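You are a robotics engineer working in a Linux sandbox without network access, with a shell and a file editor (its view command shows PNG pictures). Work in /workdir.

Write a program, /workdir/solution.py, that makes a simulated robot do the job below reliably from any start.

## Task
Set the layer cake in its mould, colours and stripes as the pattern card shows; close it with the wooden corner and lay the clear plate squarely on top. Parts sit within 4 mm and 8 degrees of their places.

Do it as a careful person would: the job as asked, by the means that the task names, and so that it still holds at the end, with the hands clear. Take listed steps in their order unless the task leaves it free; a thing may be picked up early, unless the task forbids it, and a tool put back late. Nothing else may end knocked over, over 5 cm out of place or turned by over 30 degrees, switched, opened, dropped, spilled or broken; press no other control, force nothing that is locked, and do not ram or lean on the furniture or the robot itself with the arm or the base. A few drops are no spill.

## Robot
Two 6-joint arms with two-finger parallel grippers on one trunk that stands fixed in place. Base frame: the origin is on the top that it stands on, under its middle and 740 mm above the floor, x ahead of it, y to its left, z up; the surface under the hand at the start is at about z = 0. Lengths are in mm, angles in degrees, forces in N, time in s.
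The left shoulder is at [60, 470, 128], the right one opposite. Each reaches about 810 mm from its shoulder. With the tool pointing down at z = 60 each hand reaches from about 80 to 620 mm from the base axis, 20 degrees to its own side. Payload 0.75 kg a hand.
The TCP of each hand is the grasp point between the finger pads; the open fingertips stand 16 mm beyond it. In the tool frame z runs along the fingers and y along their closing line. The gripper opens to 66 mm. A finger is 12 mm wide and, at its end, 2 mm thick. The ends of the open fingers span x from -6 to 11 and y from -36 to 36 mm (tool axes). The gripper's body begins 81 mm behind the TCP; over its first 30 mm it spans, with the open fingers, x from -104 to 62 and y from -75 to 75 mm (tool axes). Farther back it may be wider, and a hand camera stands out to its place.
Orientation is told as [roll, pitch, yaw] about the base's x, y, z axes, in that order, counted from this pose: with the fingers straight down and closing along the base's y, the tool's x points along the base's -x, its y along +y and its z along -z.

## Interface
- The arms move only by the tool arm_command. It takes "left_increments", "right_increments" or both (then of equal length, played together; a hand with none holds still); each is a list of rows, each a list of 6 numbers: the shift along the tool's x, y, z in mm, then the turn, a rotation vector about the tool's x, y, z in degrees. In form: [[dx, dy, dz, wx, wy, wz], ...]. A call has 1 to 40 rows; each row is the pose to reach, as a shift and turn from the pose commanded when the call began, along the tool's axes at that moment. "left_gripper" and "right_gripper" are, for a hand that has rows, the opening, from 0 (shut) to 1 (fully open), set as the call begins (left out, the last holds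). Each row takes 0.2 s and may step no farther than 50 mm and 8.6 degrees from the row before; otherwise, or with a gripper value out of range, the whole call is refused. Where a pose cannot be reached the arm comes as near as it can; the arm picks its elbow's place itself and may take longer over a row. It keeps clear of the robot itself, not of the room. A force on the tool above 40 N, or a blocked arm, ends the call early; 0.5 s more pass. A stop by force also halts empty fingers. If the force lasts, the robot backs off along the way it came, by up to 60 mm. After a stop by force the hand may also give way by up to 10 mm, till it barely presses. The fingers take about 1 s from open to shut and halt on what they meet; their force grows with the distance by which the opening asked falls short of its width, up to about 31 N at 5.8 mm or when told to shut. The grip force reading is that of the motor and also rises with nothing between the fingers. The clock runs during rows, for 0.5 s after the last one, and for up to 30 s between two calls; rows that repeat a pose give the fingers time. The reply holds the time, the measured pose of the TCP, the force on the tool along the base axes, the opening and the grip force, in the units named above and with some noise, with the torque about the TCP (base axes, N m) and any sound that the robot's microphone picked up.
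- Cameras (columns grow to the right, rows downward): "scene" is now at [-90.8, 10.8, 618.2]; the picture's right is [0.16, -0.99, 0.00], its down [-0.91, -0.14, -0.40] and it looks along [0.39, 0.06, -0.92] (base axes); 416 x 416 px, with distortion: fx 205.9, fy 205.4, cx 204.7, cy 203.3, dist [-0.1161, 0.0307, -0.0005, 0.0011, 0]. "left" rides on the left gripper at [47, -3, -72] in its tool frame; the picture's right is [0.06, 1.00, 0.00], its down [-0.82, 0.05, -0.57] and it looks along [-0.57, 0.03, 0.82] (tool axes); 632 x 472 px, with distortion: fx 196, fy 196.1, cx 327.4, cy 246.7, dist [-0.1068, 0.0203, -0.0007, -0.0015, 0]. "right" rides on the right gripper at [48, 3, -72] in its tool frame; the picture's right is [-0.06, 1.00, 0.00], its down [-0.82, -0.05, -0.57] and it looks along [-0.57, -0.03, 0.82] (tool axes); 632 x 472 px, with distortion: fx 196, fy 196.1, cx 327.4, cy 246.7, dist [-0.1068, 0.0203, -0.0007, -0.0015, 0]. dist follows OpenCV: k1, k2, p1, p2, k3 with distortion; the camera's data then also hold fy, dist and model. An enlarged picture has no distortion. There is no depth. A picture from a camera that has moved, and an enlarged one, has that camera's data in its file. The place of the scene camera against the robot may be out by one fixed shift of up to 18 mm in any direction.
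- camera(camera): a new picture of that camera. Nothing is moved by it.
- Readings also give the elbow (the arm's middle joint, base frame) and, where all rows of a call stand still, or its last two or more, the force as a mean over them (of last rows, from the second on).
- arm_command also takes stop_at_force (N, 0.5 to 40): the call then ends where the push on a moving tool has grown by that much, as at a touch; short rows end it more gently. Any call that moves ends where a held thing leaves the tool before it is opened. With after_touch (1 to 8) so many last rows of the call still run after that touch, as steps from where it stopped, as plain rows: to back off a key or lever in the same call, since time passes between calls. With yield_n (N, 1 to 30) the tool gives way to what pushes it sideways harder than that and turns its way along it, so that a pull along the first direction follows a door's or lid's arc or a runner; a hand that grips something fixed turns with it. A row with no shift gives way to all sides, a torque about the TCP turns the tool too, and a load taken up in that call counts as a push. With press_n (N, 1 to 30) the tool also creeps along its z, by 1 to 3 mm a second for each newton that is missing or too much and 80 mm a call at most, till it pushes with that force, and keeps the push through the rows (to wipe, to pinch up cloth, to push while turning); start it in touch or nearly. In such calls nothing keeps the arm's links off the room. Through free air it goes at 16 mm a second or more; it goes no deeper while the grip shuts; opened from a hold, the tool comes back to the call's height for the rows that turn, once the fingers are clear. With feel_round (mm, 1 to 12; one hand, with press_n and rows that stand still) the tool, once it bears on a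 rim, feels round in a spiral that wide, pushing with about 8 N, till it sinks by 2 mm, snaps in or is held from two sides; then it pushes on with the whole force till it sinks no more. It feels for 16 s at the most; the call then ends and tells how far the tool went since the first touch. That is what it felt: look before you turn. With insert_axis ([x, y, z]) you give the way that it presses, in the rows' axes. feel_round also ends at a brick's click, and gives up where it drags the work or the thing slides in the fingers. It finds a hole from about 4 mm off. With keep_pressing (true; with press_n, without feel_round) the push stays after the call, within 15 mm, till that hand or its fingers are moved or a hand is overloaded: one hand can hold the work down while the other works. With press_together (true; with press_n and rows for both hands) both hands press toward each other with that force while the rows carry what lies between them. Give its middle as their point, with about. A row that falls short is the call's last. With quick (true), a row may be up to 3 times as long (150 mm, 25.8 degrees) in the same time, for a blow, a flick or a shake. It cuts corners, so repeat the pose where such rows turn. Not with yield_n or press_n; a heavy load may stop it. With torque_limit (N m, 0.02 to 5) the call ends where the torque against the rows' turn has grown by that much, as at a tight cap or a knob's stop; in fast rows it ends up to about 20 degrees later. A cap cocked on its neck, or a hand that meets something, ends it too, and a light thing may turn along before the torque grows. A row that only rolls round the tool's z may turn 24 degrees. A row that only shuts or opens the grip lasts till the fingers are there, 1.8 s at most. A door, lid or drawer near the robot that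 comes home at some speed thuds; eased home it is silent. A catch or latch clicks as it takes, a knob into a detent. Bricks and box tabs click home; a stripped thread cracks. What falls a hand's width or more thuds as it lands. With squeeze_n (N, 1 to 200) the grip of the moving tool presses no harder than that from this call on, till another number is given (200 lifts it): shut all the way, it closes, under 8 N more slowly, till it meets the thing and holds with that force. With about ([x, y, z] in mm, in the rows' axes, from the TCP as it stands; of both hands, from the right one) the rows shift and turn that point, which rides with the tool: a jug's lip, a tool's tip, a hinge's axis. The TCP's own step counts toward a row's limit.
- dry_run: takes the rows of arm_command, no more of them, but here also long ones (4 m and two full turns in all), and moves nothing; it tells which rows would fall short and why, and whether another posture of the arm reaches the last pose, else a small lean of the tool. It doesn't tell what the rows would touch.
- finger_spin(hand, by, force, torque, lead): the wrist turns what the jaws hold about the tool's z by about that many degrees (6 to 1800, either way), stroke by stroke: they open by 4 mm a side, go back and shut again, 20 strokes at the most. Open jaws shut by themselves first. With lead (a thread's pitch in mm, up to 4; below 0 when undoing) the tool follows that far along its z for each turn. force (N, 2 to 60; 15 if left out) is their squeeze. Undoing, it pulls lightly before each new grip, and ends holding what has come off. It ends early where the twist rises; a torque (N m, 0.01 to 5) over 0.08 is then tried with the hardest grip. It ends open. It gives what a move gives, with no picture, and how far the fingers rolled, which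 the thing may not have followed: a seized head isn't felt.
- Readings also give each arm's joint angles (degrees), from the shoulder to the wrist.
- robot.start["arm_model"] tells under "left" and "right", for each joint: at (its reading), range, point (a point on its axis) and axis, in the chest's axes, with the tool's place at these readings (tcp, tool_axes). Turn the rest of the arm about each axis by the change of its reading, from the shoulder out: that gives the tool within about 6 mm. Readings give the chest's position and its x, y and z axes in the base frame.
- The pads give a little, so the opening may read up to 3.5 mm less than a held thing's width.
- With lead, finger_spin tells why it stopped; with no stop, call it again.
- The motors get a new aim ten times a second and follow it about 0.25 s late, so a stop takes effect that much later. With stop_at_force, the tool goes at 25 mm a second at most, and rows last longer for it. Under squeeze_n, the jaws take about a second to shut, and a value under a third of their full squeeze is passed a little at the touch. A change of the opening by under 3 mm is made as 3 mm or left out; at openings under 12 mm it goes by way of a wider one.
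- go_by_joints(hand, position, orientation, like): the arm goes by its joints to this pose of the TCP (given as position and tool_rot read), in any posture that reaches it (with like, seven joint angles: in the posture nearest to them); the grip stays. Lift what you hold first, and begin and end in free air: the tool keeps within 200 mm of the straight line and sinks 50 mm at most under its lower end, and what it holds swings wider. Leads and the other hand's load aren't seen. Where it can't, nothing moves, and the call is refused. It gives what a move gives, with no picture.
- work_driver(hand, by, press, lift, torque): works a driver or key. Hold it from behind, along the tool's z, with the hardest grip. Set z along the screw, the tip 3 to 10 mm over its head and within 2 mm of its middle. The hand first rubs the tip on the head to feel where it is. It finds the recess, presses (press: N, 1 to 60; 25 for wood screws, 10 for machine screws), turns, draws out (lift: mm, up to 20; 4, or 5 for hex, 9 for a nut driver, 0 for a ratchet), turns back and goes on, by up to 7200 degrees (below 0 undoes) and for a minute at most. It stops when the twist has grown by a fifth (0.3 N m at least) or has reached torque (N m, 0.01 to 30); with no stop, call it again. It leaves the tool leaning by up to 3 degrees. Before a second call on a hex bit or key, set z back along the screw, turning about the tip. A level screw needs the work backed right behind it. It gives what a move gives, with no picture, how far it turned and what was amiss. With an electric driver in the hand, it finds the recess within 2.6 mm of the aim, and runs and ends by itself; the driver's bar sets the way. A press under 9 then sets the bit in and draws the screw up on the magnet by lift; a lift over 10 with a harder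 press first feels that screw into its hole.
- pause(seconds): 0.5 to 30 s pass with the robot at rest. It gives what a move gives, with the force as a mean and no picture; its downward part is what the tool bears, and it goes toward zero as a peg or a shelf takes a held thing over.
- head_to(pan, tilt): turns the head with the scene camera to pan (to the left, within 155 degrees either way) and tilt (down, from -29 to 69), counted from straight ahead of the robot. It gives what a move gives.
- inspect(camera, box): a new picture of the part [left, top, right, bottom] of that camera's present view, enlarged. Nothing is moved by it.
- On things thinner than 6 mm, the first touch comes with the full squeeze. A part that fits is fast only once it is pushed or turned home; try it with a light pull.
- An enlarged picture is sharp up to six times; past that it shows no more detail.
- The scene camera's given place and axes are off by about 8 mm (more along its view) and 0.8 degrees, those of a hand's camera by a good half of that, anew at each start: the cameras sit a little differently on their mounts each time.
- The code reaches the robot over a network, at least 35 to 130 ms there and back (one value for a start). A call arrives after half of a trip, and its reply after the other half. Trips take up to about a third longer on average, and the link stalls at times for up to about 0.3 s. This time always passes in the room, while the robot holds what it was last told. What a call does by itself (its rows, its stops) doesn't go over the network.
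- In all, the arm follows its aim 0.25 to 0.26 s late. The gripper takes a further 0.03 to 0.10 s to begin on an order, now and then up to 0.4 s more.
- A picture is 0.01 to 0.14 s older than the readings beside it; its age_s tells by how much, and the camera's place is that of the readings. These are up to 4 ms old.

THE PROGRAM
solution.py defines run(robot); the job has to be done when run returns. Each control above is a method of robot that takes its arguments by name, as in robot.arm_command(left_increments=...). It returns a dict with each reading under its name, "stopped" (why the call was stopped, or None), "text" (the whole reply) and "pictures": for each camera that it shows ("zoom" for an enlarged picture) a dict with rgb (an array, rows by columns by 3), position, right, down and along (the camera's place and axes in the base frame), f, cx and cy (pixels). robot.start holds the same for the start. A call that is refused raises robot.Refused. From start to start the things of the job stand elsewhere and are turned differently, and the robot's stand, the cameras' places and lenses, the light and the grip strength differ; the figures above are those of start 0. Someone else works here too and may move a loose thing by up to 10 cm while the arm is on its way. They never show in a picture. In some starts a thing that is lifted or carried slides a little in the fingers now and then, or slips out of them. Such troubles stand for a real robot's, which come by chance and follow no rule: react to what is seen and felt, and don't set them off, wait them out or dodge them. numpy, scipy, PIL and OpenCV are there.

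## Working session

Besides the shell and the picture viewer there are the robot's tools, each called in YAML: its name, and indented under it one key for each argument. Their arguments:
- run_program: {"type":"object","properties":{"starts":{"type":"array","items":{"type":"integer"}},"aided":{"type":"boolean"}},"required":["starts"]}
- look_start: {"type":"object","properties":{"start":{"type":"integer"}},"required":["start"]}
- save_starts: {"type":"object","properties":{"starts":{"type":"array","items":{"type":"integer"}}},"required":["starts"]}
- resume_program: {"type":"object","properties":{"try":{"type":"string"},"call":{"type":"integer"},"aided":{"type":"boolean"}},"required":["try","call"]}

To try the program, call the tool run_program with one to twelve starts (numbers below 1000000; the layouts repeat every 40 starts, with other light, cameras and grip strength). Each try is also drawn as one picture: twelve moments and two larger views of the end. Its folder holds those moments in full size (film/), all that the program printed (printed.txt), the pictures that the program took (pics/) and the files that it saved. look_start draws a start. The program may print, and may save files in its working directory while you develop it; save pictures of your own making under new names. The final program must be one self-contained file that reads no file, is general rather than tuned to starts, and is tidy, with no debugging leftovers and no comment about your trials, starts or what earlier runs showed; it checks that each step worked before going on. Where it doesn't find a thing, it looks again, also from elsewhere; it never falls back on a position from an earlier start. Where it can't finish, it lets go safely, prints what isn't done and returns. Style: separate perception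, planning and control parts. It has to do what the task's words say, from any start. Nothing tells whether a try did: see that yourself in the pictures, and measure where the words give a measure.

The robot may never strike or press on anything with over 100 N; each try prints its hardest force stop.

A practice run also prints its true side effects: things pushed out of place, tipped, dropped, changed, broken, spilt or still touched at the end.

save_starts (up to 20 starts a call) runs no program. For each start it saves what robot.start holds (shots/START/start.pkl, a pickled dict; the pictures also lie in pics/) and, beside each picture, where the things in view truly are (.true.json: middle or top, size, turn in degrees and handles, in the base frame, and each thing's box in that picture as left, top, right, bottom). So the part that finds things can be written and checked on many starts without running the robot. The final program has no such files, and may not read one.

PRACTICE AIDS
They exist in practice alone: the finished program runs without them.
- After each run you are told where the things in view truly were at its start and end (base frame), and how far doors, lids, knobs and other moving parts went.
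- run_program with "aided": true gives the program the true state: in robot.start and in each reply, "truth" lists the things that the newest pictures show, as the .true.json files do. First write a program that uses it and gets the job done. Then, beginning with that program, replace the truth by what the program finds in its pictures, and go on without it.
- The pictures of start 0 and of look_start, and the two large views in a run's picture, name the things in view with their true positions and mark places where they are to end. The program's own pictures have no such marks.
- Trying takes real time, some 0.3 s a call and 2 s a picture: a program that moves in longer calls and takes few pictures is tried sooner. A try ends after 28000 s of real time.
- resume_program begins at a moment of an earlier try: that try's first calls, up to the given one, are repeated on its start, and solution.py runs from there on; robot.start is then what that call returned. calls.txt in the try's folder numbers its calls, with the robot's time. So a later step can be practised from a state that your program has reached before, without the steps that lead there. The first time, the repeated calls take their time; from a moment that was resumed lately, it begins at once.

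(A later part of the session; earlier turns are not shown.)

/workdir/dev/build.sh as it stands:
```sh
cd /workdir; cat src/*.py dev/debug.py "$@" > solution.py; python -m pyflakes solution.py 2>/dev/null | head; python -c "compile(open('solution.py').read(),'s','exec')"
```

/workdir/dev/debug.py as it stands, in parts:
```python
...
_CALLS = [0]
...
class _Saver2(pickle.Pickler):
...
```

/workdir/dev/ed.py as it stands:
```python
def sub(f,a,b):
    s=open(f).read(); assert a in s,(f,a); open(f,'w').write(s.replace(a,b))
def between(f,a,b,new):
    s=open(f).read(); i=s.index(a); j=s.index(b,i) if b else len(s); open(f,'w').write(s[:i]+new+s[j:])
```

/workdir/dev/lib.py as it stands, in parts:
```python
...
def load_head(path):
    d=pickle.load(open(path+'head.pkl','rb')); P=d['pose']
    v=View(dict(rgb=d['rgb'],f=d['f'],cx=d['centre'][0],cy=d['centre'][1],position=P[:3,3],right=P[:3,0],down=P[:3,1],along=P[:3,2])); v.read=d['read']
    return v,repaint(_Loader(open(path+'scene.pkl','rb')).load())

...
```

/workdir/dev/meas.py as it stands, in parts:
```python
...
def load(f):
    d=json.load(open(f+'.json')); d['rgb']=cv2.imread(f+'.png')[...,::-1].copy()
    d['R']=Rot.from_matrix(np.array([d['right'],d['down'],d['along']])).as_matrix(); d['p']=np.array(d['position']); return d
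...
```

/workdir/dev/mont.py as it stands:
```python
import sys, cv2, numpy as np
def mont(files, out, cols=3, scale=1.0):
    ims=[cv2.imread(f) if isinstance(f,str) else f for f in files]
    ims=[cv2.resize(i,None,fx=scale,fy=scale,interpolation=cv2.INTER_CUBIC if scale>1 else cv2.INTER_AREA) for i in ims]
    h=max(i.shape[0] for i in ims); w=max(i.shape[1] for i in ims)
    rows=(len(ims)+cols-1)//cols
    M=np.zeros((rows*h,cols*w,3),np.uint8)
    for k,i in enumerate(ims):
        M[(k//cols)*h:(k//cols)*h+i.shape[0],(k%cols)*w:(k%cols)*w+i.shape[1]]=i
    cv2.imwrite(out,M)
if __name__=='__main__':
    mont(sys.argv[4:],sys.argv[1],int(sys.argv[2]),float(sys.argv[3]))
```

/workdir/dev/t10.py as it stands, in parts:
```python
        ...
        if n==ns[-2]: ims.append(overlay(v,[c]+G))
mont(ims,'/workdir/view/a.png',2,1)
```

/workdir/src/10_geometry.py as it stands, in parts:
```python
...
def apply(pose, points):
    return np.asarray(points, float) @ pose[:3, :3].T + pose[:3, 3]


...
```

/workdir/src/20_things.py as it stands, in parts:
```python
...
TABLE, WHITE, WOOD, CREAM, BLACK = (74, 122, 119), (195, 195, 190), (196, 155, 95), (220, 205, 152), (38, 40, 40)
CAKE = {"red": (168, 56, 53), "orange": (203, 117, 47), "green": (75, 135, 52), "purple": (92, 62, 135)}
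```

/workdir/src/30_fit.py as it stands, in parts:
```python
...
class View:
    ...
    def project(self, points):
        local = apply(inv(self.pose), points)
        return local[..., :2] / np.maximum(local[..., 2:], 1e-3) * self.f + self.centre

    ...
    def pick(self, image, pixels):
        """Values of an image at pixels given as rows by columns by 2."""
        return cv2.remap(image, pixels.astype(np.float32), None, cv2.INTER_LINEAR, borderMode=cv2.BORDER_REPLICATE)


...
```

```bash
cd /workdir && cat runs/020_start8/printed.txt; cut -c1-170 runs/020_start8/log.txt
```

```text
   0.0 STATE ('close_mould',) 480
   0.0 Traceback (most recent call last):
  File "solution.py", line 1798, in _save
    with open(f'state_{_CALLS[0]}.pkl', 'wb') as f: _Saver2(f).dump((job.__dict__, _CALLS[0]))
                                                    ~~~~~~~~~~~~~~~^^^^^^^^^^^^^^^^^^^^^^^^^^^
AttributeError: Can't get local object 'init.<locals>.<lambda>'

 630.3  look 1 r ok=1 m=1.00/131 tip [  57.3 -246.1  106.1] corr [-1.15 -4.01 -3.1   2.69 -1.68  0.25] t=0.1
 632.1  look 2 r ok=1 m=0.99/239 tip [  61.2 -237.7   42.9] corr [ 2.13  3.15  2.58 -2.26  1.21 -0.12] t=0.1
 633.2  look 3 r ok=1 m=0.89/232 tip [  59.3 -241.4   22.9] corr [-0.12 -0.22 -0.03 -0.23  0.1  -0.03] t=0.1
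 635.9   grip 0 -> 17.1 33.2
 636.8    hold ok=1 m=0.92/232 change [ 0.03  0.13 -1.24 -0.13 -0.02  0.09] gap 17.1 32.7
 643.9  look 5 r ok=1 m=0.96/172 tip [170.6 -56.3 107.6] corr [ 0.05  1.02  0.04 -0.15 -0.2  -0.19] t=0.4
 643.9    hold ok=1 m=0.81/202 change [-0.01 -0.03 -0.02  0.08  0.11  0.  ] gap 17.1 33.3
 645.8  look 6 r ok=1 m=0.98/253 tip [181.1 -45.4  82.5] corr [ 0.27 -0.25 -0.08  0.    0.17  0.15] t=0.4
 645.8    hold ok=1 m=0.91/201 change [ 0.01 -0.    0.12 -0.11 -0.22  0.02] gap 17.1 32.8
 647.4  look 7 r ok=1 m=0.98/330 tip [186.7 -40.   71.8] corr [ 0.18 -0.06 -0.05  0.01  0.06  0.03] t=0.5
 647.4    hold ok=1 m=0.86/188 change [-0.01 -0.02 -0.14  0.11  0.2  -0.02] gap 17.1 32.9
 652.8  look 8 r ok=1 m=0.98/306 tip [188.7 -35.7  71.4] corr [-0.07 -0.13 -0.05  0.03  0.02  0.  ] t=0.5
 652.8    hold ok=1 m=0.86/220 change [-0.01  0.   -0.06  0.07  0.05 -0.01] gap 17.1 33.3
 656.5  look 9 r ok=1 m=0.98/310 tip [189.3 -36.1  71.7] corr [ 0.01 -0.08 -0.03  0.03 -0.01 -0.  ] t=0.3
 656.5    hold ok=1 m=0.88/215 change [ 0.01 -0.02 -0.04  0.03  0.03 -0.03] gap 17.1 32.9
 658.1  look 10 r ok=1 m=1.00/332 tip [189.1 -36.   67.4] corr [-0.04 -0.16  0.11  0.   -0.03 -0.01] t=0.5
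 658.1    hold ok=1 m=0.84/219 change [ 0.    0.   -0.03  0.02  0.05  0.03] gap 17.1 33.5
 659.9   grip 25.9 -> 26.0 0.0
 662.5  look 11 r ok=1 m=0.97/477 tip [191.2 -35.3 121.1] corr [-0.5   0.09 -0.48  0.16 -0.22 -0.01] t=0.5
 662.5   SET wooden corner 1 [-56.12 -56.09  26.62] lean 1.4 yaw 0.1 m=0.97/151
 662.5 STATE ('cover_cake',) 513
 662.5 Traceback (most recent call last):
  File "solution.py", line 1798, in _save
    with open(f'state_{_CALLS[0]}.pkl', 'wb') as f: _Saver2(f).dump((job.__dict__, _CALLS[0]))
                                                    ~~~~~~~~~~~~~~~^^^^^^^^^^^^^^^^^^^^^^^^^^^
AttributeError: Can't get local object 'init.<locals>.<lambda>'

 680.0  look 12 l ok=1 m=1.00/31 tip [ 63.3 263.   99.1] corr [1.22 1.57 2.25 0.09 0.64 0.01] t=0.1
 680.0    rim [26.5   0.77]
 682.2  look 13 l ok=1 m=1.00/40 tip [ 62.  260.4  42.2] corr [-0.18 -0.11 -1.66 -0.5   0.26  0.03] t=0.0
 682.2    rim [-0.5   0.64]
 683.3  look 14 l ok=1 m=1.00/42 tip [ 62.2 261.9  13.9] corr [-0.2  -0.2  -1.42 -0.35  0.33 -0.45] t=0.0
 683.3    rim [0.   0.58]
 688.1   grip 0 -> 17.1 33.4
 689.3    rim [-2.    0.47]
 689.3    hold ok=1 m=1.00/42 change [ 0. -0.  0. -0.  0.  2.] gap 17.1 32.9
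 698.4  look 16 l ok=1 m=0.96/737 tip [218.   28.8  94.3] corr [-0.06  0.16  0.1  -0.06  0.07 -0.01] t=0.4
 698.4    rim [0.5  0.43]
 698.4    hold ok=1 m=1.00/42 change [ 0.   0.   0.   0.  -0.  -0.5] gap 17.1 33.0
 700.1  look 17 l ok=1 m=0.97/714 tip [218.7  29.   85.9] corr [ 0.18 -0.31  0.19 -0.02  0.03  0.04] t=0.4
 700.1    rim [0.  0.4]
 700.1    hold ok=1 m=1.00/42 change [-0.  0.  0.  0.  0.  0.] gap 17.1 32.9
 701.7  look 18 l ok=1 m=0.99/795 tip [218.9  29.1  80.1] corr [ 0.14  0.15 -0.23 -0.09  0.01 -0.07] t=0.5
 701.7    rim [-0.5   0.38]
 701.7    hold ok=1 m=1.00/42 change [-0.   0.   0.  -0.   0.   0.5] gap 17.1 33.2
 709.4   grip 32.0 -> 31.9 0.1
 711.7  look 19 l ok=1 m=1.00/842 tip [218.1  28.6 120.9] corr [ 0.    0.04  0.44  0.1  -0.12  0.02] t=0.3
 711.7    rim [0.   0.49]
 711.7   SET plate 1 [-0.36  0.55 66.  ] lean 0.0 yaw 0.0 m=0.85/27
 719.8 SURVEY 20 0 mould (array([217.8,  28.2,  -0. ]), np.float64(3.4)) loose 0 min match 1 t=2.7 []
 719.8    cake (  0.2,  0.2,  0.1) ( -0.5, -0.3, -0.2) ( -0.0, -0.3,  0.1) ( -0.0, -0.2,  0.1)
 719.8    cake ( -0.7,  0.0, -0.1) ( -0.2,  0.7,  0.1) (  0.8, -0.2, -0.0) (  0.5,  0.2,  0.5)
 719.8    cake ( -0.2,  0.2, -0.1) ( -0.6,  0.6, -0.1) (  0.2,  0.0,  0.1) (  1.0,  0.6,  0.7)
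 719.8    cake ( -0.6,  0.3, -0.1) ( -0.1,  0.7,  0.1) ( -0.7,  1.1,  0.1) (  0.2,  1.5,  0.1)
 719.8 left fingers [ 4.9   2.45 14.14] learnt [-0.07 -0.04 -0.1   0.02  0.39 -0.05 -0.01  0.05 -0.33  0.11  0.11 -0.11]
 719.8 right fingers [ 2.34  3.7  23.77] learnt [-0.01 -0.05  0.28  0.   -0.09  0.07 -0.06  0.04  0.08  0.05 -0.13 -0.06]
```

View /workdir/runs/020_start8/film.png

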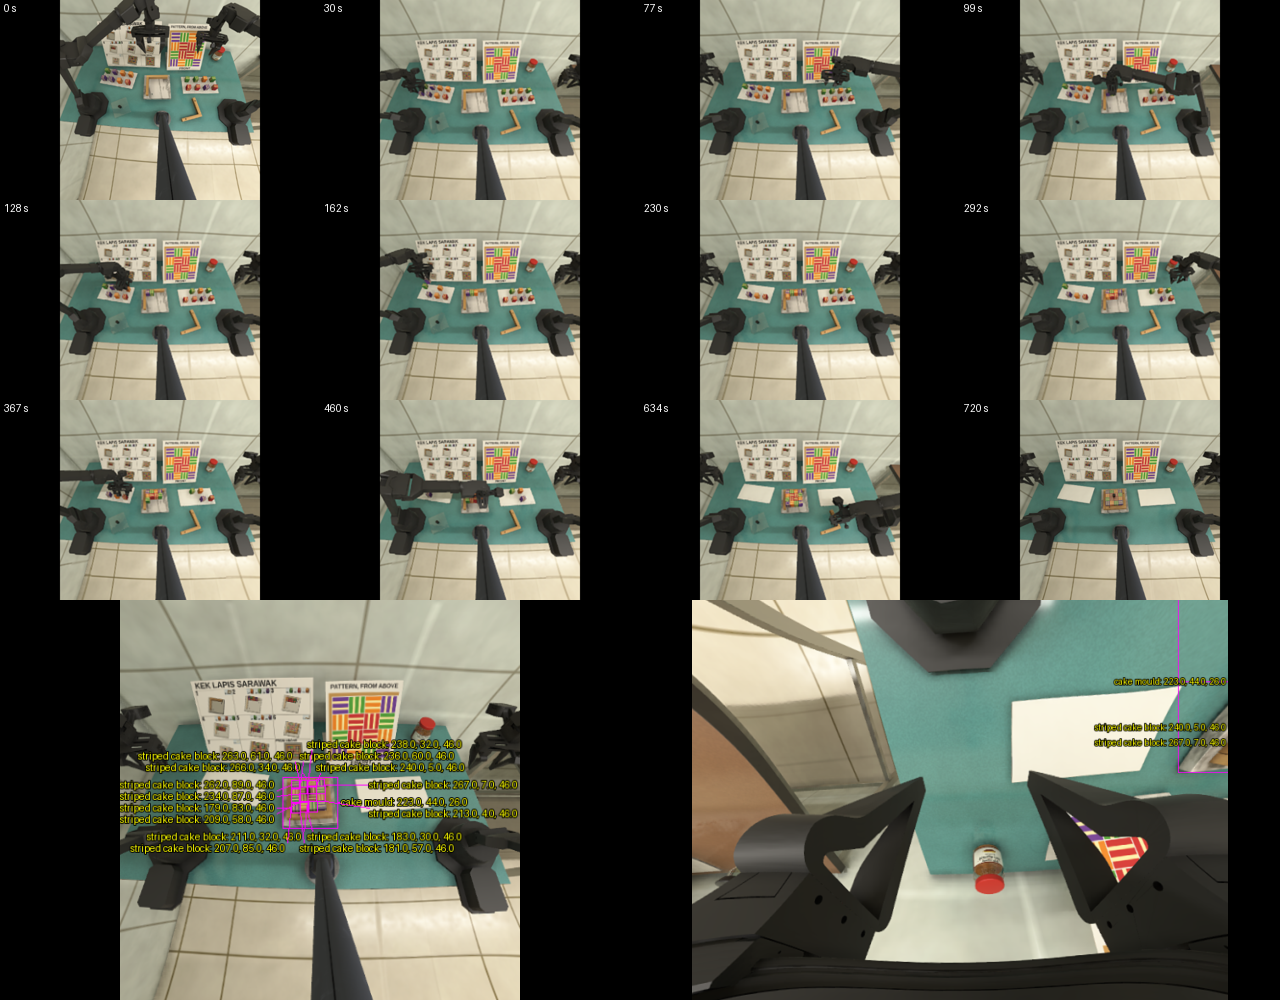

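```bash
cd /workdir && cat > dev/endview.py <<'E'
from lib import *
def crop(run):
    fs=sorted(glob.glob(f'/workdir/runs/{run}/looks/*head.pkl'))
    v,sc=load_head(fs[-1][:-8]); im=np.clip(v.rgb[...,::-1],0,255).astype(np.uint8)
    v0,_=load_head(fs[0][:-8])
    m=sc.mould.pose
    g=np.mgrid[-100:100:.6,-100:100:.6]; P=np.dstack([-g[0],-g[1],np.full(g[0].shape,66.)])
    top=v.pick(im,v.project(apply(m,P)))
    cv2.putText(top,run,(4,14),0,.5,(0,0,0),2)
    for r in range(4):
        for c in range(4):
            col,ac=sc.pattern[r][c]; x,y=338+c*20,10+r*20
            if c==0 and r==0: top=np.hstack([top,np.full((top.shape[0],88,3),255,np.uint8)])
            cv2.rectangle(top,(x,y),(x+18,y+18),CAKE[col][::-1],-1)
            for k in (5,12): cv2.rectangle(top,*(((x,y+k),(x+18,y+k+1)) if ac else ((x+k,y),(x+k+1,y+18))),CREAM[::-1],-1)
    return top
if __name__=='__main__':
    runs=[os.path.basename(r) for a in sys.argv[1:] for r in sorted(glob.glob('/workdir/runs/'+a+'*'))]
    mont([crop(r) for r in runs],'/workdir/view/a.png',min(4,len(runs)),1)
E
python - <<'E'
exec(open('dev/ed.py').read())
sub('dev/debug.py',"_Saver2(f).dump((job.__dict__, _CALLS[0]))","_Saver2(f).dump(({k: v for k, v in job.__dict__.items() if not callable(v)}, _CALLS[0]))")
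E
cd dev; python endview.py 020; cd ..; python - <<'E'
import cv2,pickle,sys
sys.path.insert(0,'dev'); from mont import mont
a=cv2.imread('view/a.png'); b=pickle.load(open('runs/020_start8/looks/019w.pkl','rb'))['rgb'][...,::-1].copy()
mont([a,b],'view/a.png',2,1)
E
sh dev/build.sh
```

```text
(no output)
```

View /workdir/view/a.png

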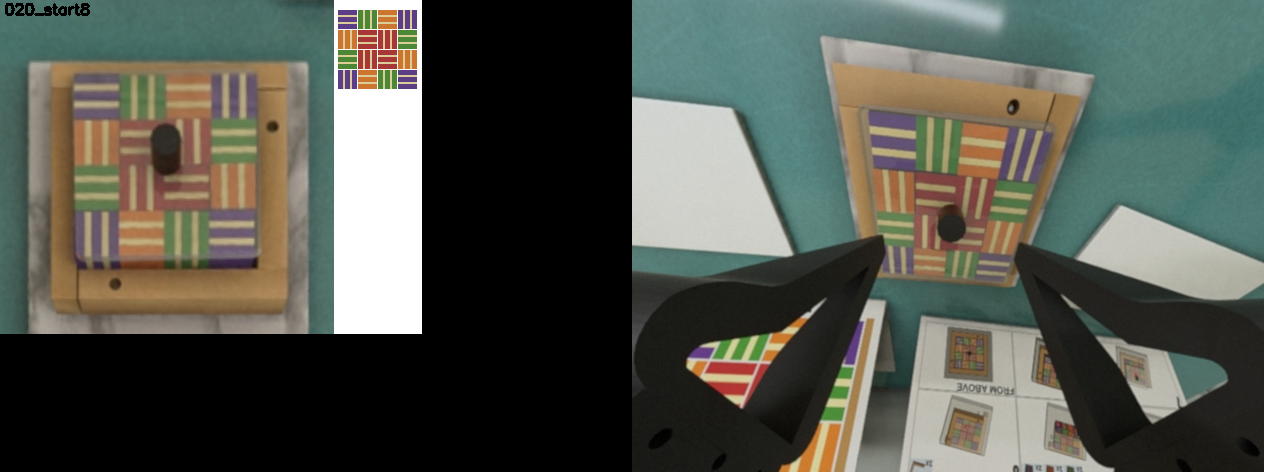

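run_program:
  starts: [12,13,14,15,16,17,18,19,20,21,22,23]

```text
start 12: the program ran to its end; ended at 699 s after 542 calls; force stops 0; side effects: none; picture: runs/021_start12/film.png
truly, at the start (base frame, mm): cake mould middle [185.0, 65.0, 26.0], turned -89.0 degrees; striped cake block middle [268.0, 397.0, 27.0], turned -9.0 degrees; striped cake block middle [335.0, -280.0, 27.0], turned -82.0 degrees; striped cake block middle [300.0, 258.0, 27.0], turned -107.0 degrees; striped cake block middle [284.0, 458.0, 27.0], turned -5.0 degrees; striped cake block middle [316.0, 319.0, 27.0], turned -101.0 degrees; striped cake block middle [263.0, -157.0, 27.0], turned -91.0 degrees; striped cake block middle [236.0, 275.0, 27.0], turned -11.0 degrees; striped cake block middle [329.0, -154.0, 27.0], turned 12.0 degrees; striped cake block middle [326.0, -91.0, 27.0], turned -93.0 degrees; striped cake block middle [269.0, -283.0, 27.0], turned -93.0 degrees; striped cake block middle [260.0, -94.0, 27.0], turned -1.0 degrees; striped cake block middle [332.0, -217.0, 27.0], turned -88.0 degrees; striped cake block middle [332.0, 380.0, 27.0], turned -97.0 degrees; striped cake block middle [252.0, 336.0, 27.0], turned -96.0 degrees; striped cake block middle [348.0, 441.0, 27.0], turned -100.0 degrees
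truly, at the end (base frame, mm): cake mould middle [185.0, 65.0, 26.0], turned -89.0 degrees; striped cake block middle [144.0, 107.0, 46.0], turned 1.0 degrees; striped cake block middle [227.0, 81.0, 46.0], turned -179.0 degrees; striped cake block middle [228.0, 52.0, 46.0], turned -89.0 degrees; striped cake block middle [227.0, 108.0, 46.0], turned 91.0 degrees; striped cake block middle [199.0, 107.0, 46.0], turned -179.0 degrees; striped cake block middle [200.0, 80.0, 46.0], turned -89.0 degrees; striped cake block middle [172.0, 80.0, 46.0], turned 1.0 degrees; striped cake block middle [146.0, 53.0, 46.0], turned 1.0 degrees; striped cake block middle [200.0, 25.0, 46.0], turned -89.0 degrees; striped cake block middle [173.0, 52.0, 46.0], turned -89.0 degrees; striped cake block middle [201.0, 52.0, 46.0], turned 1.0 degrees; striped cake block middle [173.0, 25.0, 46.0], turned 1.0 degrees; striped cake block middle [228.0, 25.0, 46.0], turned 1.0 degrees; striped cake block middle [144.0, 80.0, 46.0], turned -89.0 degrees; striped cake block middle [172.0, 107.0, 46.0], turned -89.0 degrees
Looking again, as the red block isn't where it was.

start 13: the program ran to its end; ended at 806 s after 571 calls; force stops 0; side effects: none; picture: runs/021_start13/film.png
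truly, at the start (base frame, mm): cake mould middle [211.0, 32.0, 26.0], turned -90.0 degrees; striped cake block middle [228.0, 370.0, 27.0], turned 8.0 degrees; striped cake block middle [315.0, -309.0, 27.0], turned -71.0 degrees; striped cake block middle [299.0, 247.0, 27.0], turned -90.0 degrees; striped cake block middle [225.0, 433.0, 27.0], turned 12.0 degrees; striped cake block middle [296.0, 310.0, 27.0], turned -84.0 degrees; striped cake block middle [220.0, -203.0, 27.0], turned -80.0 degrees; striped cake block middle [233.0, 244.0, 27.0], turned 6.0 degrees; striped cake block middle [284.0, -187.0, 27.0], turned 23.0 degrees; striped cake block middle [268.0, -126.0, 27.0], turned -82.0 degrees; striped cake block middle [251.0, -325.0, 27.0], turned -82.0 degrees; striped cake block middle [204.0, -142.0, 27.0], turned 11.0 degrees; striped cake block middle [299.0, -248.0, 27.0], turned -76.0 degrees; striped cake block middle [293.0, 373.0, 27.0], turned -80.0 degrees; striped cake block middle [230.0, 307.0, 27.0], turned -79.0 degrees; striped cake block middle [291.0, 436.0, 27.0], turned -83.0 degrees
truly, at the end (base frame, mm): cake mould middle [211.0, 32.0, 26.0], turned -90.0 degrees; striped cake block middle [170.0, 75.0, 46.0], turned 0.0 degrees; striped cake block middle [226.0, -8.0, 46.0], turned -90.0 degrees; striped cake block middle [198.0, -6.0, 46.0], turned 180.0 degrees; striped cake block middle [171.0, -6.0, 46.0], turned -90.0 degrees; striped cake block middle [170.0, 48.0, 46.0], turned -90.0 degrees; striped cake block middle [199.0, 21.0, 46.0], turned -90.0 degrees; striped cake block middle [226.0, 19.0, 46.0], turned 0.0 degrees; striped cake block middle [171.0, 21.0, 46.0], turned 0.0 degrees; striped cake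 block middle [253.0, 47.0, 46.0], turned 0.0 degrees; striped cake block middle [226.0, 46.0, 46.0], turned -90.0 degrees; striped cake block middle [198.0, 48.0, 46.0], turned -1.0 degrees; striped cake block middle [253.0, 20.0, 46.0], turned 90.0 degrees; striped cake block middle [253.0, 75.0, 46.0], turned -90.0 degrees; striped cake block middle [225.0, 74.0, 46.0], turned -1.0 degrees; striped cake block middle [198.0, 75.0, 46.0], turned -91.0 degrees

start 14: the program ran to its end; ended at 823 s after 605 calls; force stops 0; side effects: none; picture: runs/021_start14/film.png
truly, at the start (base frame, mm): cake mould middle [257.0, 42.0, 26.0], turned -83.0 degrees; striped cake block middle [241.0, 393.0, 27.0], turned 2.0 degrees; striped cake block middle [315.0, -311.0, 27.0], turned -68.0 degrees; striped cake block middle [299.0, 264.0, 27.0], turned -96.0 degrees; striped cake block middle [245.0, 456.0, 27.0], turned 6.0 degrees; striped cake block middle [303.0, 326.0, 27.0], turned -90.0 degrees; striped cake block middle [216.0, -209.0, 27.0], turned -77.0 degrees; striped cake block middle [233.0, 268.0, 27.0], turned 0.0 degrees; striped cake block middle [279.0, -190.0, 27.0], turned 26.0 degrees; striped cake block middle [261.0, -130.0, 27.0], turned -79.0 degrees; striped cake block middle [252.0, -330.0, 27.0], turned -79.0 degrees; striped cake block middle [198.0, -149.0, 27.0], turned 13.0 degrees; striped cake block middle [297.0, -251.0, 27.0], turned -74.0 degrees; striped cake block middle [307.0, 389.0, 27.0], turned -86.0 degrees; striped cake block middle [237.0, 331.0, 27.0], turned -85.0 degrees; striped cake block middle [311.0, 452.0, 27.0], turned -89.0 degrees
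truly, at the end (base frame, mm): cake mould middle [257.0, 42.0, 26.0], turned -83.0 degrees; striped cake block middle [212.0, 79.0, 46.0], turned 7.0 degrees; striped cake block middle [277.0, 4.0, 46.0], turned -82.0 degrees; striped cake block middle [250.0, 2.0, 46.0], turned -172.0 degrees; striped cake block middle [222.0, -2.0, 46.0], turned -83.0 degrees; striped cake block middle [300.0, 35.0, 46.0], turned -83.0 degrees; striped cake block middle [246.0, 28.0, 46.0], turned -82.0 degrees; striped cake block middle [242.0, 55.0, 46.0], turned 7.0 degrees; striped cake block middle [218.0, 25.0, 46.0], turned 7.0 degrees; striped cake block middle [296.0, 62.0, 46.0], turned 7.0 degrees; striped cake block middle [269.0, 57.0, 46.0], turned -82.0 degrees; striped cake block middle [273.0, 31.0, 46.0], turned 8.0 degrees; striped cake block middle [215.0, 52.0, 46.0], turned -83.0 degrees; striped cake block middle [294.0, 89.0, 46.0], turned -83.0 degrees; striped cake block middle [266.0, 86.0, 46.0], turned 7.0 degrees; striped cake block middle [239.0, 82.0, 46.0], turned -83.0 degrees
Looking again, as the orange block isn't where it was.

start 15: the program ran to its end; ended at 773 s after 574 calls; force stops 0; side effects: none; picture: runs/021_start15/film.png
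truly, at the start (base frame, mm): cake mould middle [210.0, 68.0, 26.0], turned -88.0 degrees; striped cake block middle [244.0, 383.0, 27.0], turned 4.0 degrees; striped cake block middle [293.0, -281.0, 27.0], turned -91.0 degrees; striped cake block middle [305.0, 254.0, 27.0], turned -94.0 degrees; striped cake block middle [246.0, 446.0, 27.0], turned 7.0 degrees; striped cake block middle [307.0, 317.0, 27.0], turned -89.0 degrees; striped cake block middle [242.0, -148.0, 27.0], turned -100.0 degrees; striped cake block middle [239.0, 257.0, 27.0], turned 2.0 degrees; striped cake block middle [307.0, -156.0, 27.0], turned 2.0 degrees; striped cake block middle [315.0, -93.0, 27.0], turned -103.0 degrees; striped cake block middle [227.0, -273.0, 27.0], turned -103.0 degrees; striped cake block middle [249.0, -85.0, 27.0], turned -10.0 degrees; striped cake block middle [300.0, -218.0, 27.0], turned -97.0 degrees; striped cake block middle [310.0, 380.0, 27.0], turned -85.0 degrees; striped cake block middle [241.0, 320.0, 27.0], turned -84.0 degrees; striped cake block middle [312.0, 443.0, 27.0], turned -87.0 degrees
truly, at the end (base frame, mm): cake mould middle [210.0, 68.0, 26.0], turned -88.0 degrees; striped cake block middle [251.0, 111.0, 46.0], turned 92.0 degrees; striped cake block middle [252.0, 83.0, 46.0], turned -178.0 degrees; striped cake block middle [223.0, 110.0, 46.0], turned -178.0 degrees; striped cake block middle [168.0, 109.0, 46.0], turned 2.0 degrees; striped cake block middle [199.0, 28.0, 46.0], turned -178.0 degrees; striped cake block middle [224.0, 82.0, 46.0], turned -88.0 degrees; striped cake block middle [225.0, 55.0, 46.0], turned 2.0 degrees; striped cake block middle [169.0, 55.0, 46.0], turned 2.0 degrees; striped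 cake block middle [226.0, 28.0, 46.0], turned -88.0 degrees; striped cake block middle [198.0, 55.0, 46.0], turned -88.0 degrees; striped cake block middle [197.0, 82.0, 46.0], turned 2.0 degrees; striped cake block middle [169.0, 82.0, 46.0], turned -88.0 degrees; striped cake block middle [253.0, 29.0, 46.0], turned 2.0 degrees; striped cake block middle [252.0, 56.0, 46.0], turned 92.0 degrees; striped cake block middle [195.0, 109.0, 46.0], turned -88.0 degrees
Looking again, as the green block isn't where it was.

start 16: the program ran to its end; ended at 780 s after 561 calls; force stops 0; side effects: none; picture: runs/021_start16/film.png
truly, at the start (base frame, mm): cake mould middle [211.0, 63.0, 26.0], turned -92.0 degrees; striped cake block middle [211.0, 381.0, 27.0], turned -6.0 degrees; striped cake block middle [259.0, -314.0, 27.0], turned -94.0 degrees; striped cake block middle [250.0, 244.0, 27.0], turned -104.0 degrees; striped cake block middle [225.0, 443.0, 27.0], turned -3.0 degrees; striped cake block middle [263.0, 306.0, 27.0], turned -99.0 degrees; striped cake block middle [213.0, -179.0, 27.0], turned -103.0 degrees; striped cake block middle [185.0, 258.0, 27.0], turned -8.0 degrees; striped cake block middle [279.0, -189.0, 27.0], turned 0.0 degrees; striped cake block middle [289.0, -127.0, 27.0], turned -105.0 degrees; striped cake block middle [193.0, -303.0, 27.0], turned -105.0 degrees; striped cake block middle [223.0, -117.0, 27.0], turned -12.0 degrees; striped cake block middle [269.0, -252.0, 27.0], turned -100.0 degrees; striped cake block middle [276.0, 368.0, 27.0], turned -94.0 degrees; striped cake block middle [198.0, 320.0, 27.0], turned -94.0 degrees; striped cake block middle [289.0, 429.0, 27.0], turned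 -97.0 degrees
truly, at the end (base frame, mm): cake mould middle [211.0, 63.0, 26.0], turned -92.0 degrees; striped cake block middle [172.0, 107.0, 46.0], turned -2.0 degrees; striped cake block middle [253.0, 77.0, 46.0], turned 178.0 degrees; striped cake block middle [252.0, 48.0, 46.0], turned -92.0 degrees; striped cake block middle [254.0, 104.0, 46.0], turned 88.0 degrees; striped cake block middle [226.0, 105.0, 46.0], turned 178.0 degrees; striped cake block middle [226.0, 78.0, 46.0], turned -92.0 degrees; striped cake block middle [225.0, 49.0, 46.0], turned -2.0 degrees; striped cake block middle [170.0, 53.0, 46.0], turned -2.0 degrees; striped cake block middle [224.0, 22.0, 46.0], turned -92.0 degrees; striped cake block middle [198.0, 79.0, 46.0], turned 178.0 degrees; striped cake block middle [198.0, 52.0, 46.0], turned -92.0 degrees; striped cake block middle [171.0, 80.0, 46.0], turned -92.0 degrees; striped cake block middle [251.0, 21.0, 46.0], turned -2.0 degrees; striped cake block middle [197.0, 24.0, 46.0], turned 178.0 degrees; striped cake block middle [199.0, 106.0, 46.0], turned -92.0 degrees
Looking again, as the red block isn't where it was.

start 17: the program ran to its end; ended at 757 s after 548 calls; force stops 0; side effects: none; picture: runs/021_start17/film.png
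truly, at the start (base frame, mm): cake mould middle [263.0, 36.0, 26.0], turned -83.0 degrees; striped cake block middle [222.0, 321.0, 27.0], turned 13.0 degrees; striped cake block middle [292.0, -330.0, 27.0], turned -106.0 degrees; striped cake block middle [302.0, 204.0, 27.0], turned -85.0 degrees; striped cake block middle [214.0, 384.0, 27.0], turned 16.0 degrees; striped cake block middle [295.0, 267.0, 27.0], turned -80.0 degrees; striped cake block middle [276.0, -188.0, 27.0], turned -115.0 degrees; striped cake block middle [236.0, 196.0, 27.0], turned 11.0 degrees; striped cake block middle [337.0, -212.0, 27.0], turned -12.0 degrees; striped cake block middle [360.0, -153.0, 27.0], turned -117.0 degrees; striped cake block middle [231.0, -306.0, 27.0], turned -117.0 degrees; striped cake block middle [298.0, -130.0, 27.0], turned -24.0 degrees; striped cake block middle [315.0, -271.0, 27.0], turned -112.0 degrees; striped cake block middle [287.0, 329.0, 27.0], turned -76.0 degrees; striped cake block middle [229.0, 259.0, 27.0], turned -75.0 degrees; striped cake block middle [280.0, 392.0, 27.0], turned -78.0 degrees
truly, at the end (base frame, mm): cake mould middle [263.0, 36.0, 26.0], turned -83.0 degrees; striped cake block middle [218.0, 72.0, 46.0], turned 7.0 degrees; striped cake block middle [283.0, -3.0, 46.0], turned -83.0 degrees; striped cake block middle [222.0, 46.0, 46.0], turned -83.0 degrees; striped cake block middle [310.0, 1.0, 46.0], turned -173.0 degrees; striped cake block middle [273.0, 78.0, 46.0], turned 7.0 degrees; striped cake block middle [276.0, 50.0, 46.0], turned -83.0 degrees; striped cake block middle [249.0, 48.0, 46.0], turned 7.0 degrees; striped cake block middle [224.0, 18.0, 46.0], turned 7.0 degrees; striped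 cake block middle [304.0, 55.0, 46.0], turned 7.0 degrees; striped cake block middle [253.0, 20.0, 46.0], turned -83.0 degrees; striped cake block middle [280.0, 24.0, 46.0], turned 7.0 degrees; striped cake block middle [256.0, -6.0, 46.0], turned -173.0 degrees; striped cake block middle [300.0, 82.0, 46.0], turned -83.0 degrees; striped cake block middle [307.0, 28.0, 46.0], turned 97.0 degrees; striped cake block middle [246.0, 76.0, 46.0], turned -83.0 degrees

start 18: the program ran to its end; ended at 717 s after 547 calls; force stops 0; side effects: none; picture: runs/021_start18/film.png
truly, at the start (base frame, mm): cake mould middle [247.0, 34.0, 26.0], turned -88.0 degrees; striped cake block middle [211.0, 356.0, 27.0], turned 13.0 degrees; striped cake block middle [322.0, -314.0, 27.0], turned -79.0 degrees; striped cake block middle [292.0, 239.0, 27.0], turned -85.0 degrees; striped cake block middle [203.0, 418.0, 27.0], turned 17.0 degrees; striped cake block middle [284.0, 302.0, 27.0], turned -79.0 degrees; striped cake block middle [243.0, -195.0, 27.0], turned -88.0 degrees; striped cake block middle [227.0, 231.0, 27.0], turned 11.0 degrees; striped cake block middle [309.0, -189.0, 27.0], turned 15.0 degrees; striped cake block middle [302.0, -126.0, 27.0], turned -90.0 degrees; striped cake block middle [256.0, -321.0, 27.0], turned -90.0 degrees; striped cake block middle [237.0, -133.0, 27.0], turned 3.0 degrees; striped cake block middle [315.0, -251.0, 27.0], turned -85.0 degrees; striped cake block middle [276.0, 364.0, 27.0], turned -75.0 degrees; striped cake block middle [219.0, 293.0, 27.0], turned -74.0 degrees; striped cake block middle [268.0, 426.0, 27.0], turned -78.0 degrees
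truly, at the end (base frame, mm): cake mould middle [247.0, 34.0, 26.0], turned -88.0 degrees; striped cake block middle [287.0, 77.0, 46.0], turned 92.0 degrees; striped cake block middle [263.0, -6.0, 46.0], turned -87.0 degrees; striped cake block middle [206.0, 47.0, 46.0], turned -88.0 degrees; striped cake block middle [205.0, 74.0, 46.0], turned 2.0 degrees; striped cake block middle [260.0, 76.0, 46.0], turned 2.0 degrees; striped cake block middle [235.0, 21.0, 46.0], turned -88.0 degrees; striped cake block middle [233.0, 48.0, 46.0], turned 2.0 degrees; striped cake block middle [207.0, 19.0, 46.0], turned 3.0 degrees; striped cake block middle [288.0, 50.0, 46.0], turned 2.0 degrees; striped cake block middle [261.0, 49.0, 46.0], turned -88.0 degrees; striped cake block middle [262.0, 21.0, 46.0], turned 3.0 degrees; striped cake block middle [236.0, -7.0, 46.0], turned 3.0 degrees; striped cake block middle [291.0, -5.0, 46.0], turned 3.0 degrees; striped cake block middle [290.0, 22.0, 46.0], turned 93.0 degrees; striped cake block middle [232.0, 75.0, 46.0], turned -88.0 degrees

start 19: the program ran to its end; ended at 803 s after 626 calls; force stops 0; side effects: none; picture: runs/021_start19/film.png
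truly, at the start (base frame, mm): cake mould middle [207.0, 47.0, 26.0], turned -97.0 degrees; striped cake block middle [223.0, 396.0, 27.0], turned -5.0 degrees; striped cake block middle [340.0, -315.0, 27.0], turned -85.0 degrees; striped cake block middle [264.0, 260.0, 27.0], turned -103.0 degrees; striped cake block middle [235.0, 458.0, 27.0], turned -2.0 degrees; striped cake block middle [276.0, 322.0, 27.0], turned -98.0 degrees; striped cake block middle [275.0, -189.0, 27.0], turned -94.0 degrees; striped cake block middle [199.0, 273.0, 27.0], turned -7.0 degrees; striped cake block middle [341.0, -190.0, 27.0], turned 9.0 degrees; striped cake block middle [342.0, -127.0, 27.0], turned -96.0 degrees; striped cake block middle [274.0, -315.0, 27.0], turned -96.0 degrees; striped cake block middle [276.0, -126.0, 27.0], turned -4.0 degrees; striped cake block middle [341.0, -253.0, 27.0], turned -91.0 degrees; striped cake block middle [288.0, 384.0, 27.0], turned -93.0 degrees; striped cake block middle [211.0, 335.0, 27.0], turned -93.0 degrees; striped cake block middle [300.0, 446.0, 27.0], turned -96.0 degrees
truly, at the end (base frame, mm): cake mould middle [207.0, 47.0, 26.0], turned -97.0 degrees; striped cake block middle [173.0, 94.0, 46.0], turned -7.0 degrees; striped cake block middle [251.0, 55.0, 46.0], turned 173.0 degrees; striped cake block middle [248.0, 28.0, 46.0], turned -97.0 degrees; striped cake block middle [255.0, 83.0, 46.0], turned 83.0 degrees; striped cake block middle [228.0, 87.0, 46.0], turned 173.0 degrees; striped cake block middle [224.0, 58.0, 46.0], turned -97.0 degrees; striped cake block middle [197.0, 62.0, 46.0], turned -8.0 degrees; striped cake block middle [166.0, 40.0, 46.0], turned -7.0 degrees; striped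 cake block middle [217.0, 5.0, 46.0], turned -97.0 degrees; striped cake block middle [193.0, 35.0, 46.0], turned -98.0 degrees; striped cake block middle [220.0, 31.0, 46.0], turned -7.0 degrees; striped cake block middle [189.0, 8.0, 46.0], turned -7.0 degrees; striped cake block middle [244.0, 1.0, 46.0], turned -7.0 degrees; striped cake block middle [169.0, 66.0, 46.0], turned -97.0 degrees; striped cake block middle [200.0, 89.0, 46.0], turned -98.0 degrees
Looking again, as the left arm was stopped: stopped in row 1 (left hand): the held thing left the tool; the commanded pose is now the measured one.

start 20: the program ran to its end; ended at 802 s after 545 calls; force stops 0; side effects: none; picture: runs/021_start20/film.png
truly, at the start (base frame, mm): cake mould middle [162.0, -62.0, 26.0], turned -90.0 degrees; striped cake block middle [192.0, 248.0, 27.0], turned 7.0 degrees; striped cake block middle [282.0, -419.0, 27.0], turned -79.0 degrees; striped cake block middle [261.0, 124.0, 27.0], turned -91.0 degrees; striped cake block middle [191.0, 311.0, 27.0], turned 11.0 degrees; striped cake block middle [260.0, 187.0, 27.0], turned -85.0 degrees; striped cake block middle [204.0, -300.0, 27.0], turned -88.0 degrees; striped cake block middle [195.0, 122.0, 27.0], turned 5.0 degrees; striped cake block middle [269.0, -294.0, 27.0], turned 15.0 degrees; striped cake block middle [263.0, -231.0, 27.0], turned -90.0 degrees; striped cake block middle [217.0, -426.0, 27.0], turned -90.0 degrees; striped cake block middle [197.0, -238.0, 27.0], turned 3.0 degrees; striped cake block middle [276.0, -356.0, 27.0], turned -85.0 degrees; striped cake block middle [258.0, 250.0, 27.0], turned -81.0 degrees; striped cake block middle [194.0,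 185.0, 27.0], turned -80.0 degrees; striped cake block middle [257.0, 313.0, 27.0], turned -84.0 degrees
truly, at the end (base frame, mm): cake mould middle [162.0, -62.0, 26.0], turned -90.0 degrees; striped cake block middle [122.0, -20.0, 46.0], turned 0.0 degrees; striped cake block middle [177.0, -102.0, 46.0], turned -90.0 degrees; striped cake block middle [121.0, -47.0, 46.0], turned 90.0 degrees; striped cake block middle [122.0, -103.0, 46.0], turned -90.0 degrees; striped cake block middle [176.0, -20.0, 46.0], turned 0.0 degrees; striped cake block middle [149.0, -75.0, 46.0], turned -90.0 degrees; striped cake block middle [177.0, -47.0, 46.0], turned -90.0 degrees; striped cake block middle [122.0, -76.0, 46.0], turned 0.0 degrees; striped cake block middle [204.0, -49.0, 46.0], turned 0.0 degrees; striped cake block middle [150.0, -47.0, 46.0], turned 0.0 degrees; striped cake block middle [177.0, -74.0, 46.0], turned 0.0 degrees; striped cake block middle [149.0, -102.0, 46.0], turned 0.0 degrees; striped cake block middle [204.0, -20.0, 46.0], turned -90.0 degrees; striped cake block middle [204.0, -76.0, 46.0], turned 90.0 degrees; striped cake block middle [149.0, -20.0, 46.0], turned -90.0 degrees

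start 21: the program ran to its end; ended at 678 s after 557 calls; force stops 0; side effects: none; picture: runs/021_start21/film.png
truly, at the start (base frame, mm): cake mould middle [233.0, -58.0, 26.0], turned -85.0 degrees; striped cake block middle [257.0, 222.0, 27.0], turned 10.0 degrees; striped cake block middle [298.0, -406.0, 27.0], turned -89.0 degrees; striped cake block middle [332.0, 102.0, 27.0], turned -88.0 degrees; striped cake block middle [252.0, 285.0, 27.0], turned 14.0 degrees; striped cake block middle [327.0, 165.0, 27.0], turned -82.0 degrees; striped cake block middle [242.0, -276.0, 27.0], turned -98.0 degrees; striped cake block middle [267.0, 97.0, 27.0], turned 8.0 degrees; striped cake block middle [307.0, -280.0, 27.0], turned 5.0 degrees; striped cake block middle [312.0, -218.0, 27.0], turned -100.0 degrees; striped cake block middle [232.0, -401.0, 27.0], turned -100.0 degrees; striped cake block middle [246.0, -213.0, 27.0], turned -7.0 degrees; striped cake block middle [303.0, -343.0, 27.0], turned -95.0 degrees; striped cake block middle [323.0, 228.0, 27.0], turned -78.0 degrees; striped cake block middle [262.0, 160.0, 27.0], turned -77.0 degrees; striped cake block middle [318.0, 290.0, 27.0], turned -81.0 degrees
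truly, at the end (base frame, mm): cake mould middle [233.0, -58.0, 26.0], turned -85.0 degrees; striped cake block middle [189.0, -19.0, 46.0], turned 5.0 degrees; striped cake block middle [273.0, -40.0, 46.0], turned 6.0 degrees; striped cake block middle [223.0, -99.0, 46.0], turned -174.0 degrees; striped cake block middle [196.0, -100.0, 46.0], turned -85.0 degrees; striped cake block middle [191.0, -46.0, 46.0], turned -85.0 degrees; striped cake block middle [245.0, -41.0, 46.0], turned -85.0 degrees; striped cake block middle [219.0, -44.0, 46.0], turned 5.0 degrees; striped cake block middle [193.0, -73.0, 46.0], turned 5.0 degrees; striped cake block middle [252.0, -97.0, 46.0], turned -84.0 degrees; striped cake block middle [221.0, -71.0, 46.0], turned -85.0 degrees; striped cake block middle [249.0, -70.0, 46.0], turned 6.0 degrees; striped cake block middle [276.0, -67.0, 46.0], turned -84.0 degrees; striped cake block middle [271.0, -13.0, 46.0], turned -85.0 degrees; striped cake block middle [244.0, -14.0, 46.0], turned 5.0 degrees; striped cake block middle [216.0, -17.0, 46.0], turned -85.0 degrees
Looking again, as the plate lies where no hand can take it.
Looking again, as the plate lies where no hand can take it.
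Looking again, as the plate lies where no hand can take it.
Looking again, as the plate lies where no hand can take it.
Looking again, as the plate lies where no hand can take it.
Looking again, as the plate lies where no hand can take it.
Looking again, as the plate lies where no hand can take it.
Looking again, as the plate lies where no hand can take it.
Not done.

start 22: the program ran to its end; ended at 486 s after 326 calls; force stops 0; side effects: lapis block8 is still touched; picture: runs/021_start22/film.png
truly, at the start (base frame, mm): cake mould middle [223.0, 44.0, 26.0], turned -83.0 degrees; striped cake block middle [208.0, 357.0, 27.0], turned 12.0 degrees; striped cake block middle [334.0, -310.0, 27.0], turned -85.0 degrees; striped cake block middle [286.0, 238.0, 27.0], turned -86.0 degrees; striped cake block middle [202.0, 420.0, 27.0], turned 15.0 degrees; striped cake block middle [280.0, 301.0, 27.0], turned -81.0 degrees; striped cake block middle [270.0, -183.0, 27.0], turned -94.0 degrees; striped cake block middle [221.0, 232.0, 27.0], turned 9.0 degrees; striped cake block middle [336.0, -184.0, 27.0], turned 9.0 degrees; striped cake block middle [336.0, -121.0, 27.0], turned -97.0 degrees; striped cake block middle [268.0, -309.0, 27.0], turned -97.0 degrees; striped cake block middle [270.0, -120.0, 27.0], turned -4.0 degrees; striped cake block middle [335.0, -247.0, 27.0], turned -91.0 degrees; striped cake block middle [274.0, 363.0, 27.0], turned -77.0 degrees; striped cake block middle [214.0, 294.0, 27.0], turned -76.0 degrees; striped cake block middle [268.0, 426.0, 27.0], turned -80.0 degrees
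truly, at the end (base frame, mm): cake mould middle [223.0, 44.0, 26.0], turned -83.0 degrees; striped cake block middle [260.0, 90.0, 46.0], turned 96.0 degrees; striped cake block middle [334.0, -310.0, 27.0], turned -85.0 degrees; striped cake block middle [286.0, 238.0, 27.0], turned -86.0 degrees; striped cake block middle [202.0, 420.0, 27.0], turned 15.0 degrees; striped cake block middle [280.0, 301.0, 27.0], turned -81.0 degrees; striped cake block middle [270.0, -183.0, 27.0], turned -94.0 degrees; striped cake block middle [221.0, 232.0, 27.0], turned 9.0 degrees; striped cake block middle [336.0, -184.0, 27.0], turned 9.0 degrees; striped cake block middle [265.0, 49.0, 105.0], turned 6.0 degrees; striped cake block middle [268.0, -309.0, 27.0], turned -97.0 degrees; striped cake block middle [270.0, -120.0, 27.0], turned -4.0 degrees; striped cake block middle [335.0, -247.0, 27.0], turned -91.0 degrees; striped cake block middle [274.0, 363.0, 27.0], turned -77.0 degrees; striped cake block middle [214.0, 294.0, 27.0], turned -76.0 degrees; striped cake block middle [268.0, 426.0, 27.0], turned -80.0 degrees
Looking again, as the mould isn't where it was.
Looking again, as the mould isn't where it was.
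Looking again, as the mould isn't where it was.
Looking again, as the mould isn't where it was.
Looking again, as the mould isn't where it was.
Looking again, as the mould isn't where it was.
Looking again, as the mould isn't where it was.
Looking again, as the mould isn't where it was.
Not done.

start 23: the program ran to its end; ended at 471 s after 375 calls; force stops 0; side effects: none; picture: runs/021_start23/film.png
truly, at the start (base frame, mm): cake mould middle [263.0, -33.0, 26.0], turned -78.0 degrees; striped cake block middle [186.0, 282.0, 27.0], turned 6.0 degrees; striped cake block middle [288.0, -426.0, 27.0], turned -89.0 degrees; striped cake block middle [253.0, 157.0, 27.0], turned -92.0 degrees; striped cake block middle [186.0, 345.0, 27.0], turned 10.0 degrees; striped cake block middle [253.0, 220.0, 27.0], turned -87.0 degrees; striped cake block middle [231.0, -295.0, 27.0], turned -98.0 degrees; striped cake block middle [187.0, 156.0, 27.0], turned 4.0 degrees; striped cake block middle [297.0, -300.0, 27.0], turned 5.0 degrees; striped cake block middle [302.0, -237.0, 27.0], turned -100.0 degrees; striped cake block middle [222.0, -421.0, 27.0], turned -100.0 degrees; striped cake block middle [236.0, -233.0, 27.0], turned -7.0 degrees; striped cake block middle [292.0, -363.0, 27.0], turned -95.0 degrees; striped cake block middle [252.0, 283.0, 27.0], turned -82.0 degrees; striped cake block middle [187.0, 219.0, 27.0], turned -81.0 degrees; striped cake block middle [252.0, 346.0, 27.0], turned -85.0 degrees
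truly, at the end (base frame, mm): cake mould middle [263.0, -33.0, 26.0], turned -78.0 degrees; striped cake block middle [186.0, 282.0, 27.0], turned 6.0 degrees; striped cake block middle [301.0, -9.0, 46.0], turned 12.0 degrees; striped cake block middle [253.0, 157.0, 27.0], turned -92.0 degrees; striped cake block middle [186.0, 345.0, 27.0], turned 10.0 degrees; striped cake block middle [269.0, 12.0, 46.0], turned 12.0 degrees; striped cake block middle [248.0, -21.0, 46.0], turned 12.0 degrees; striped cake block middle [275.0, -15.0, 46.0], turned -78.0 degrees; striped cake block middle [297.0, -299.0, 27.0], turned 2.0 degrees; striped cake block middle [285.0, -69.0, 46.0], turned -79.0 degrees; striped cake block middle [253.0, -49.0, 46.0], turned -78.0 degrees; striped cake block middle [280.0, -42.0, 46.0], turned 12.0 degrees; striped cake block middle [298.0, -334.0, 21.0], turned 3.0 degrees; striped cake block middle [295.0, 17.0, 46.0], turned -78.0 degrees; striped cake block middle [307.0, -35.0, 46.0], turned -78.0 degrees; striped cake block middle [241.0, 6.0, 46.0], turned -78.0 degrees
Looking again, as the right arm was stopped: stopped in row 6 (right hand): the held thing left the tool; the commanded pose is now the measured one.
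Looking again, as no orange block can be brought to row 3, place 4.
Looking again, as no orange block can be brought to row 3, place 4.
Looking again, as no orange block can be brought to row 3, place 4.
Looking again, as no orange block can be brought to row 3, place 4.
Looking again, as no orange block can be brought to row 3, place 4.
Looking again, as no orange block can be brought to row 3, place 4.
Looking again, as no orange block can be brought to row 3, place 4.
Not done.
```

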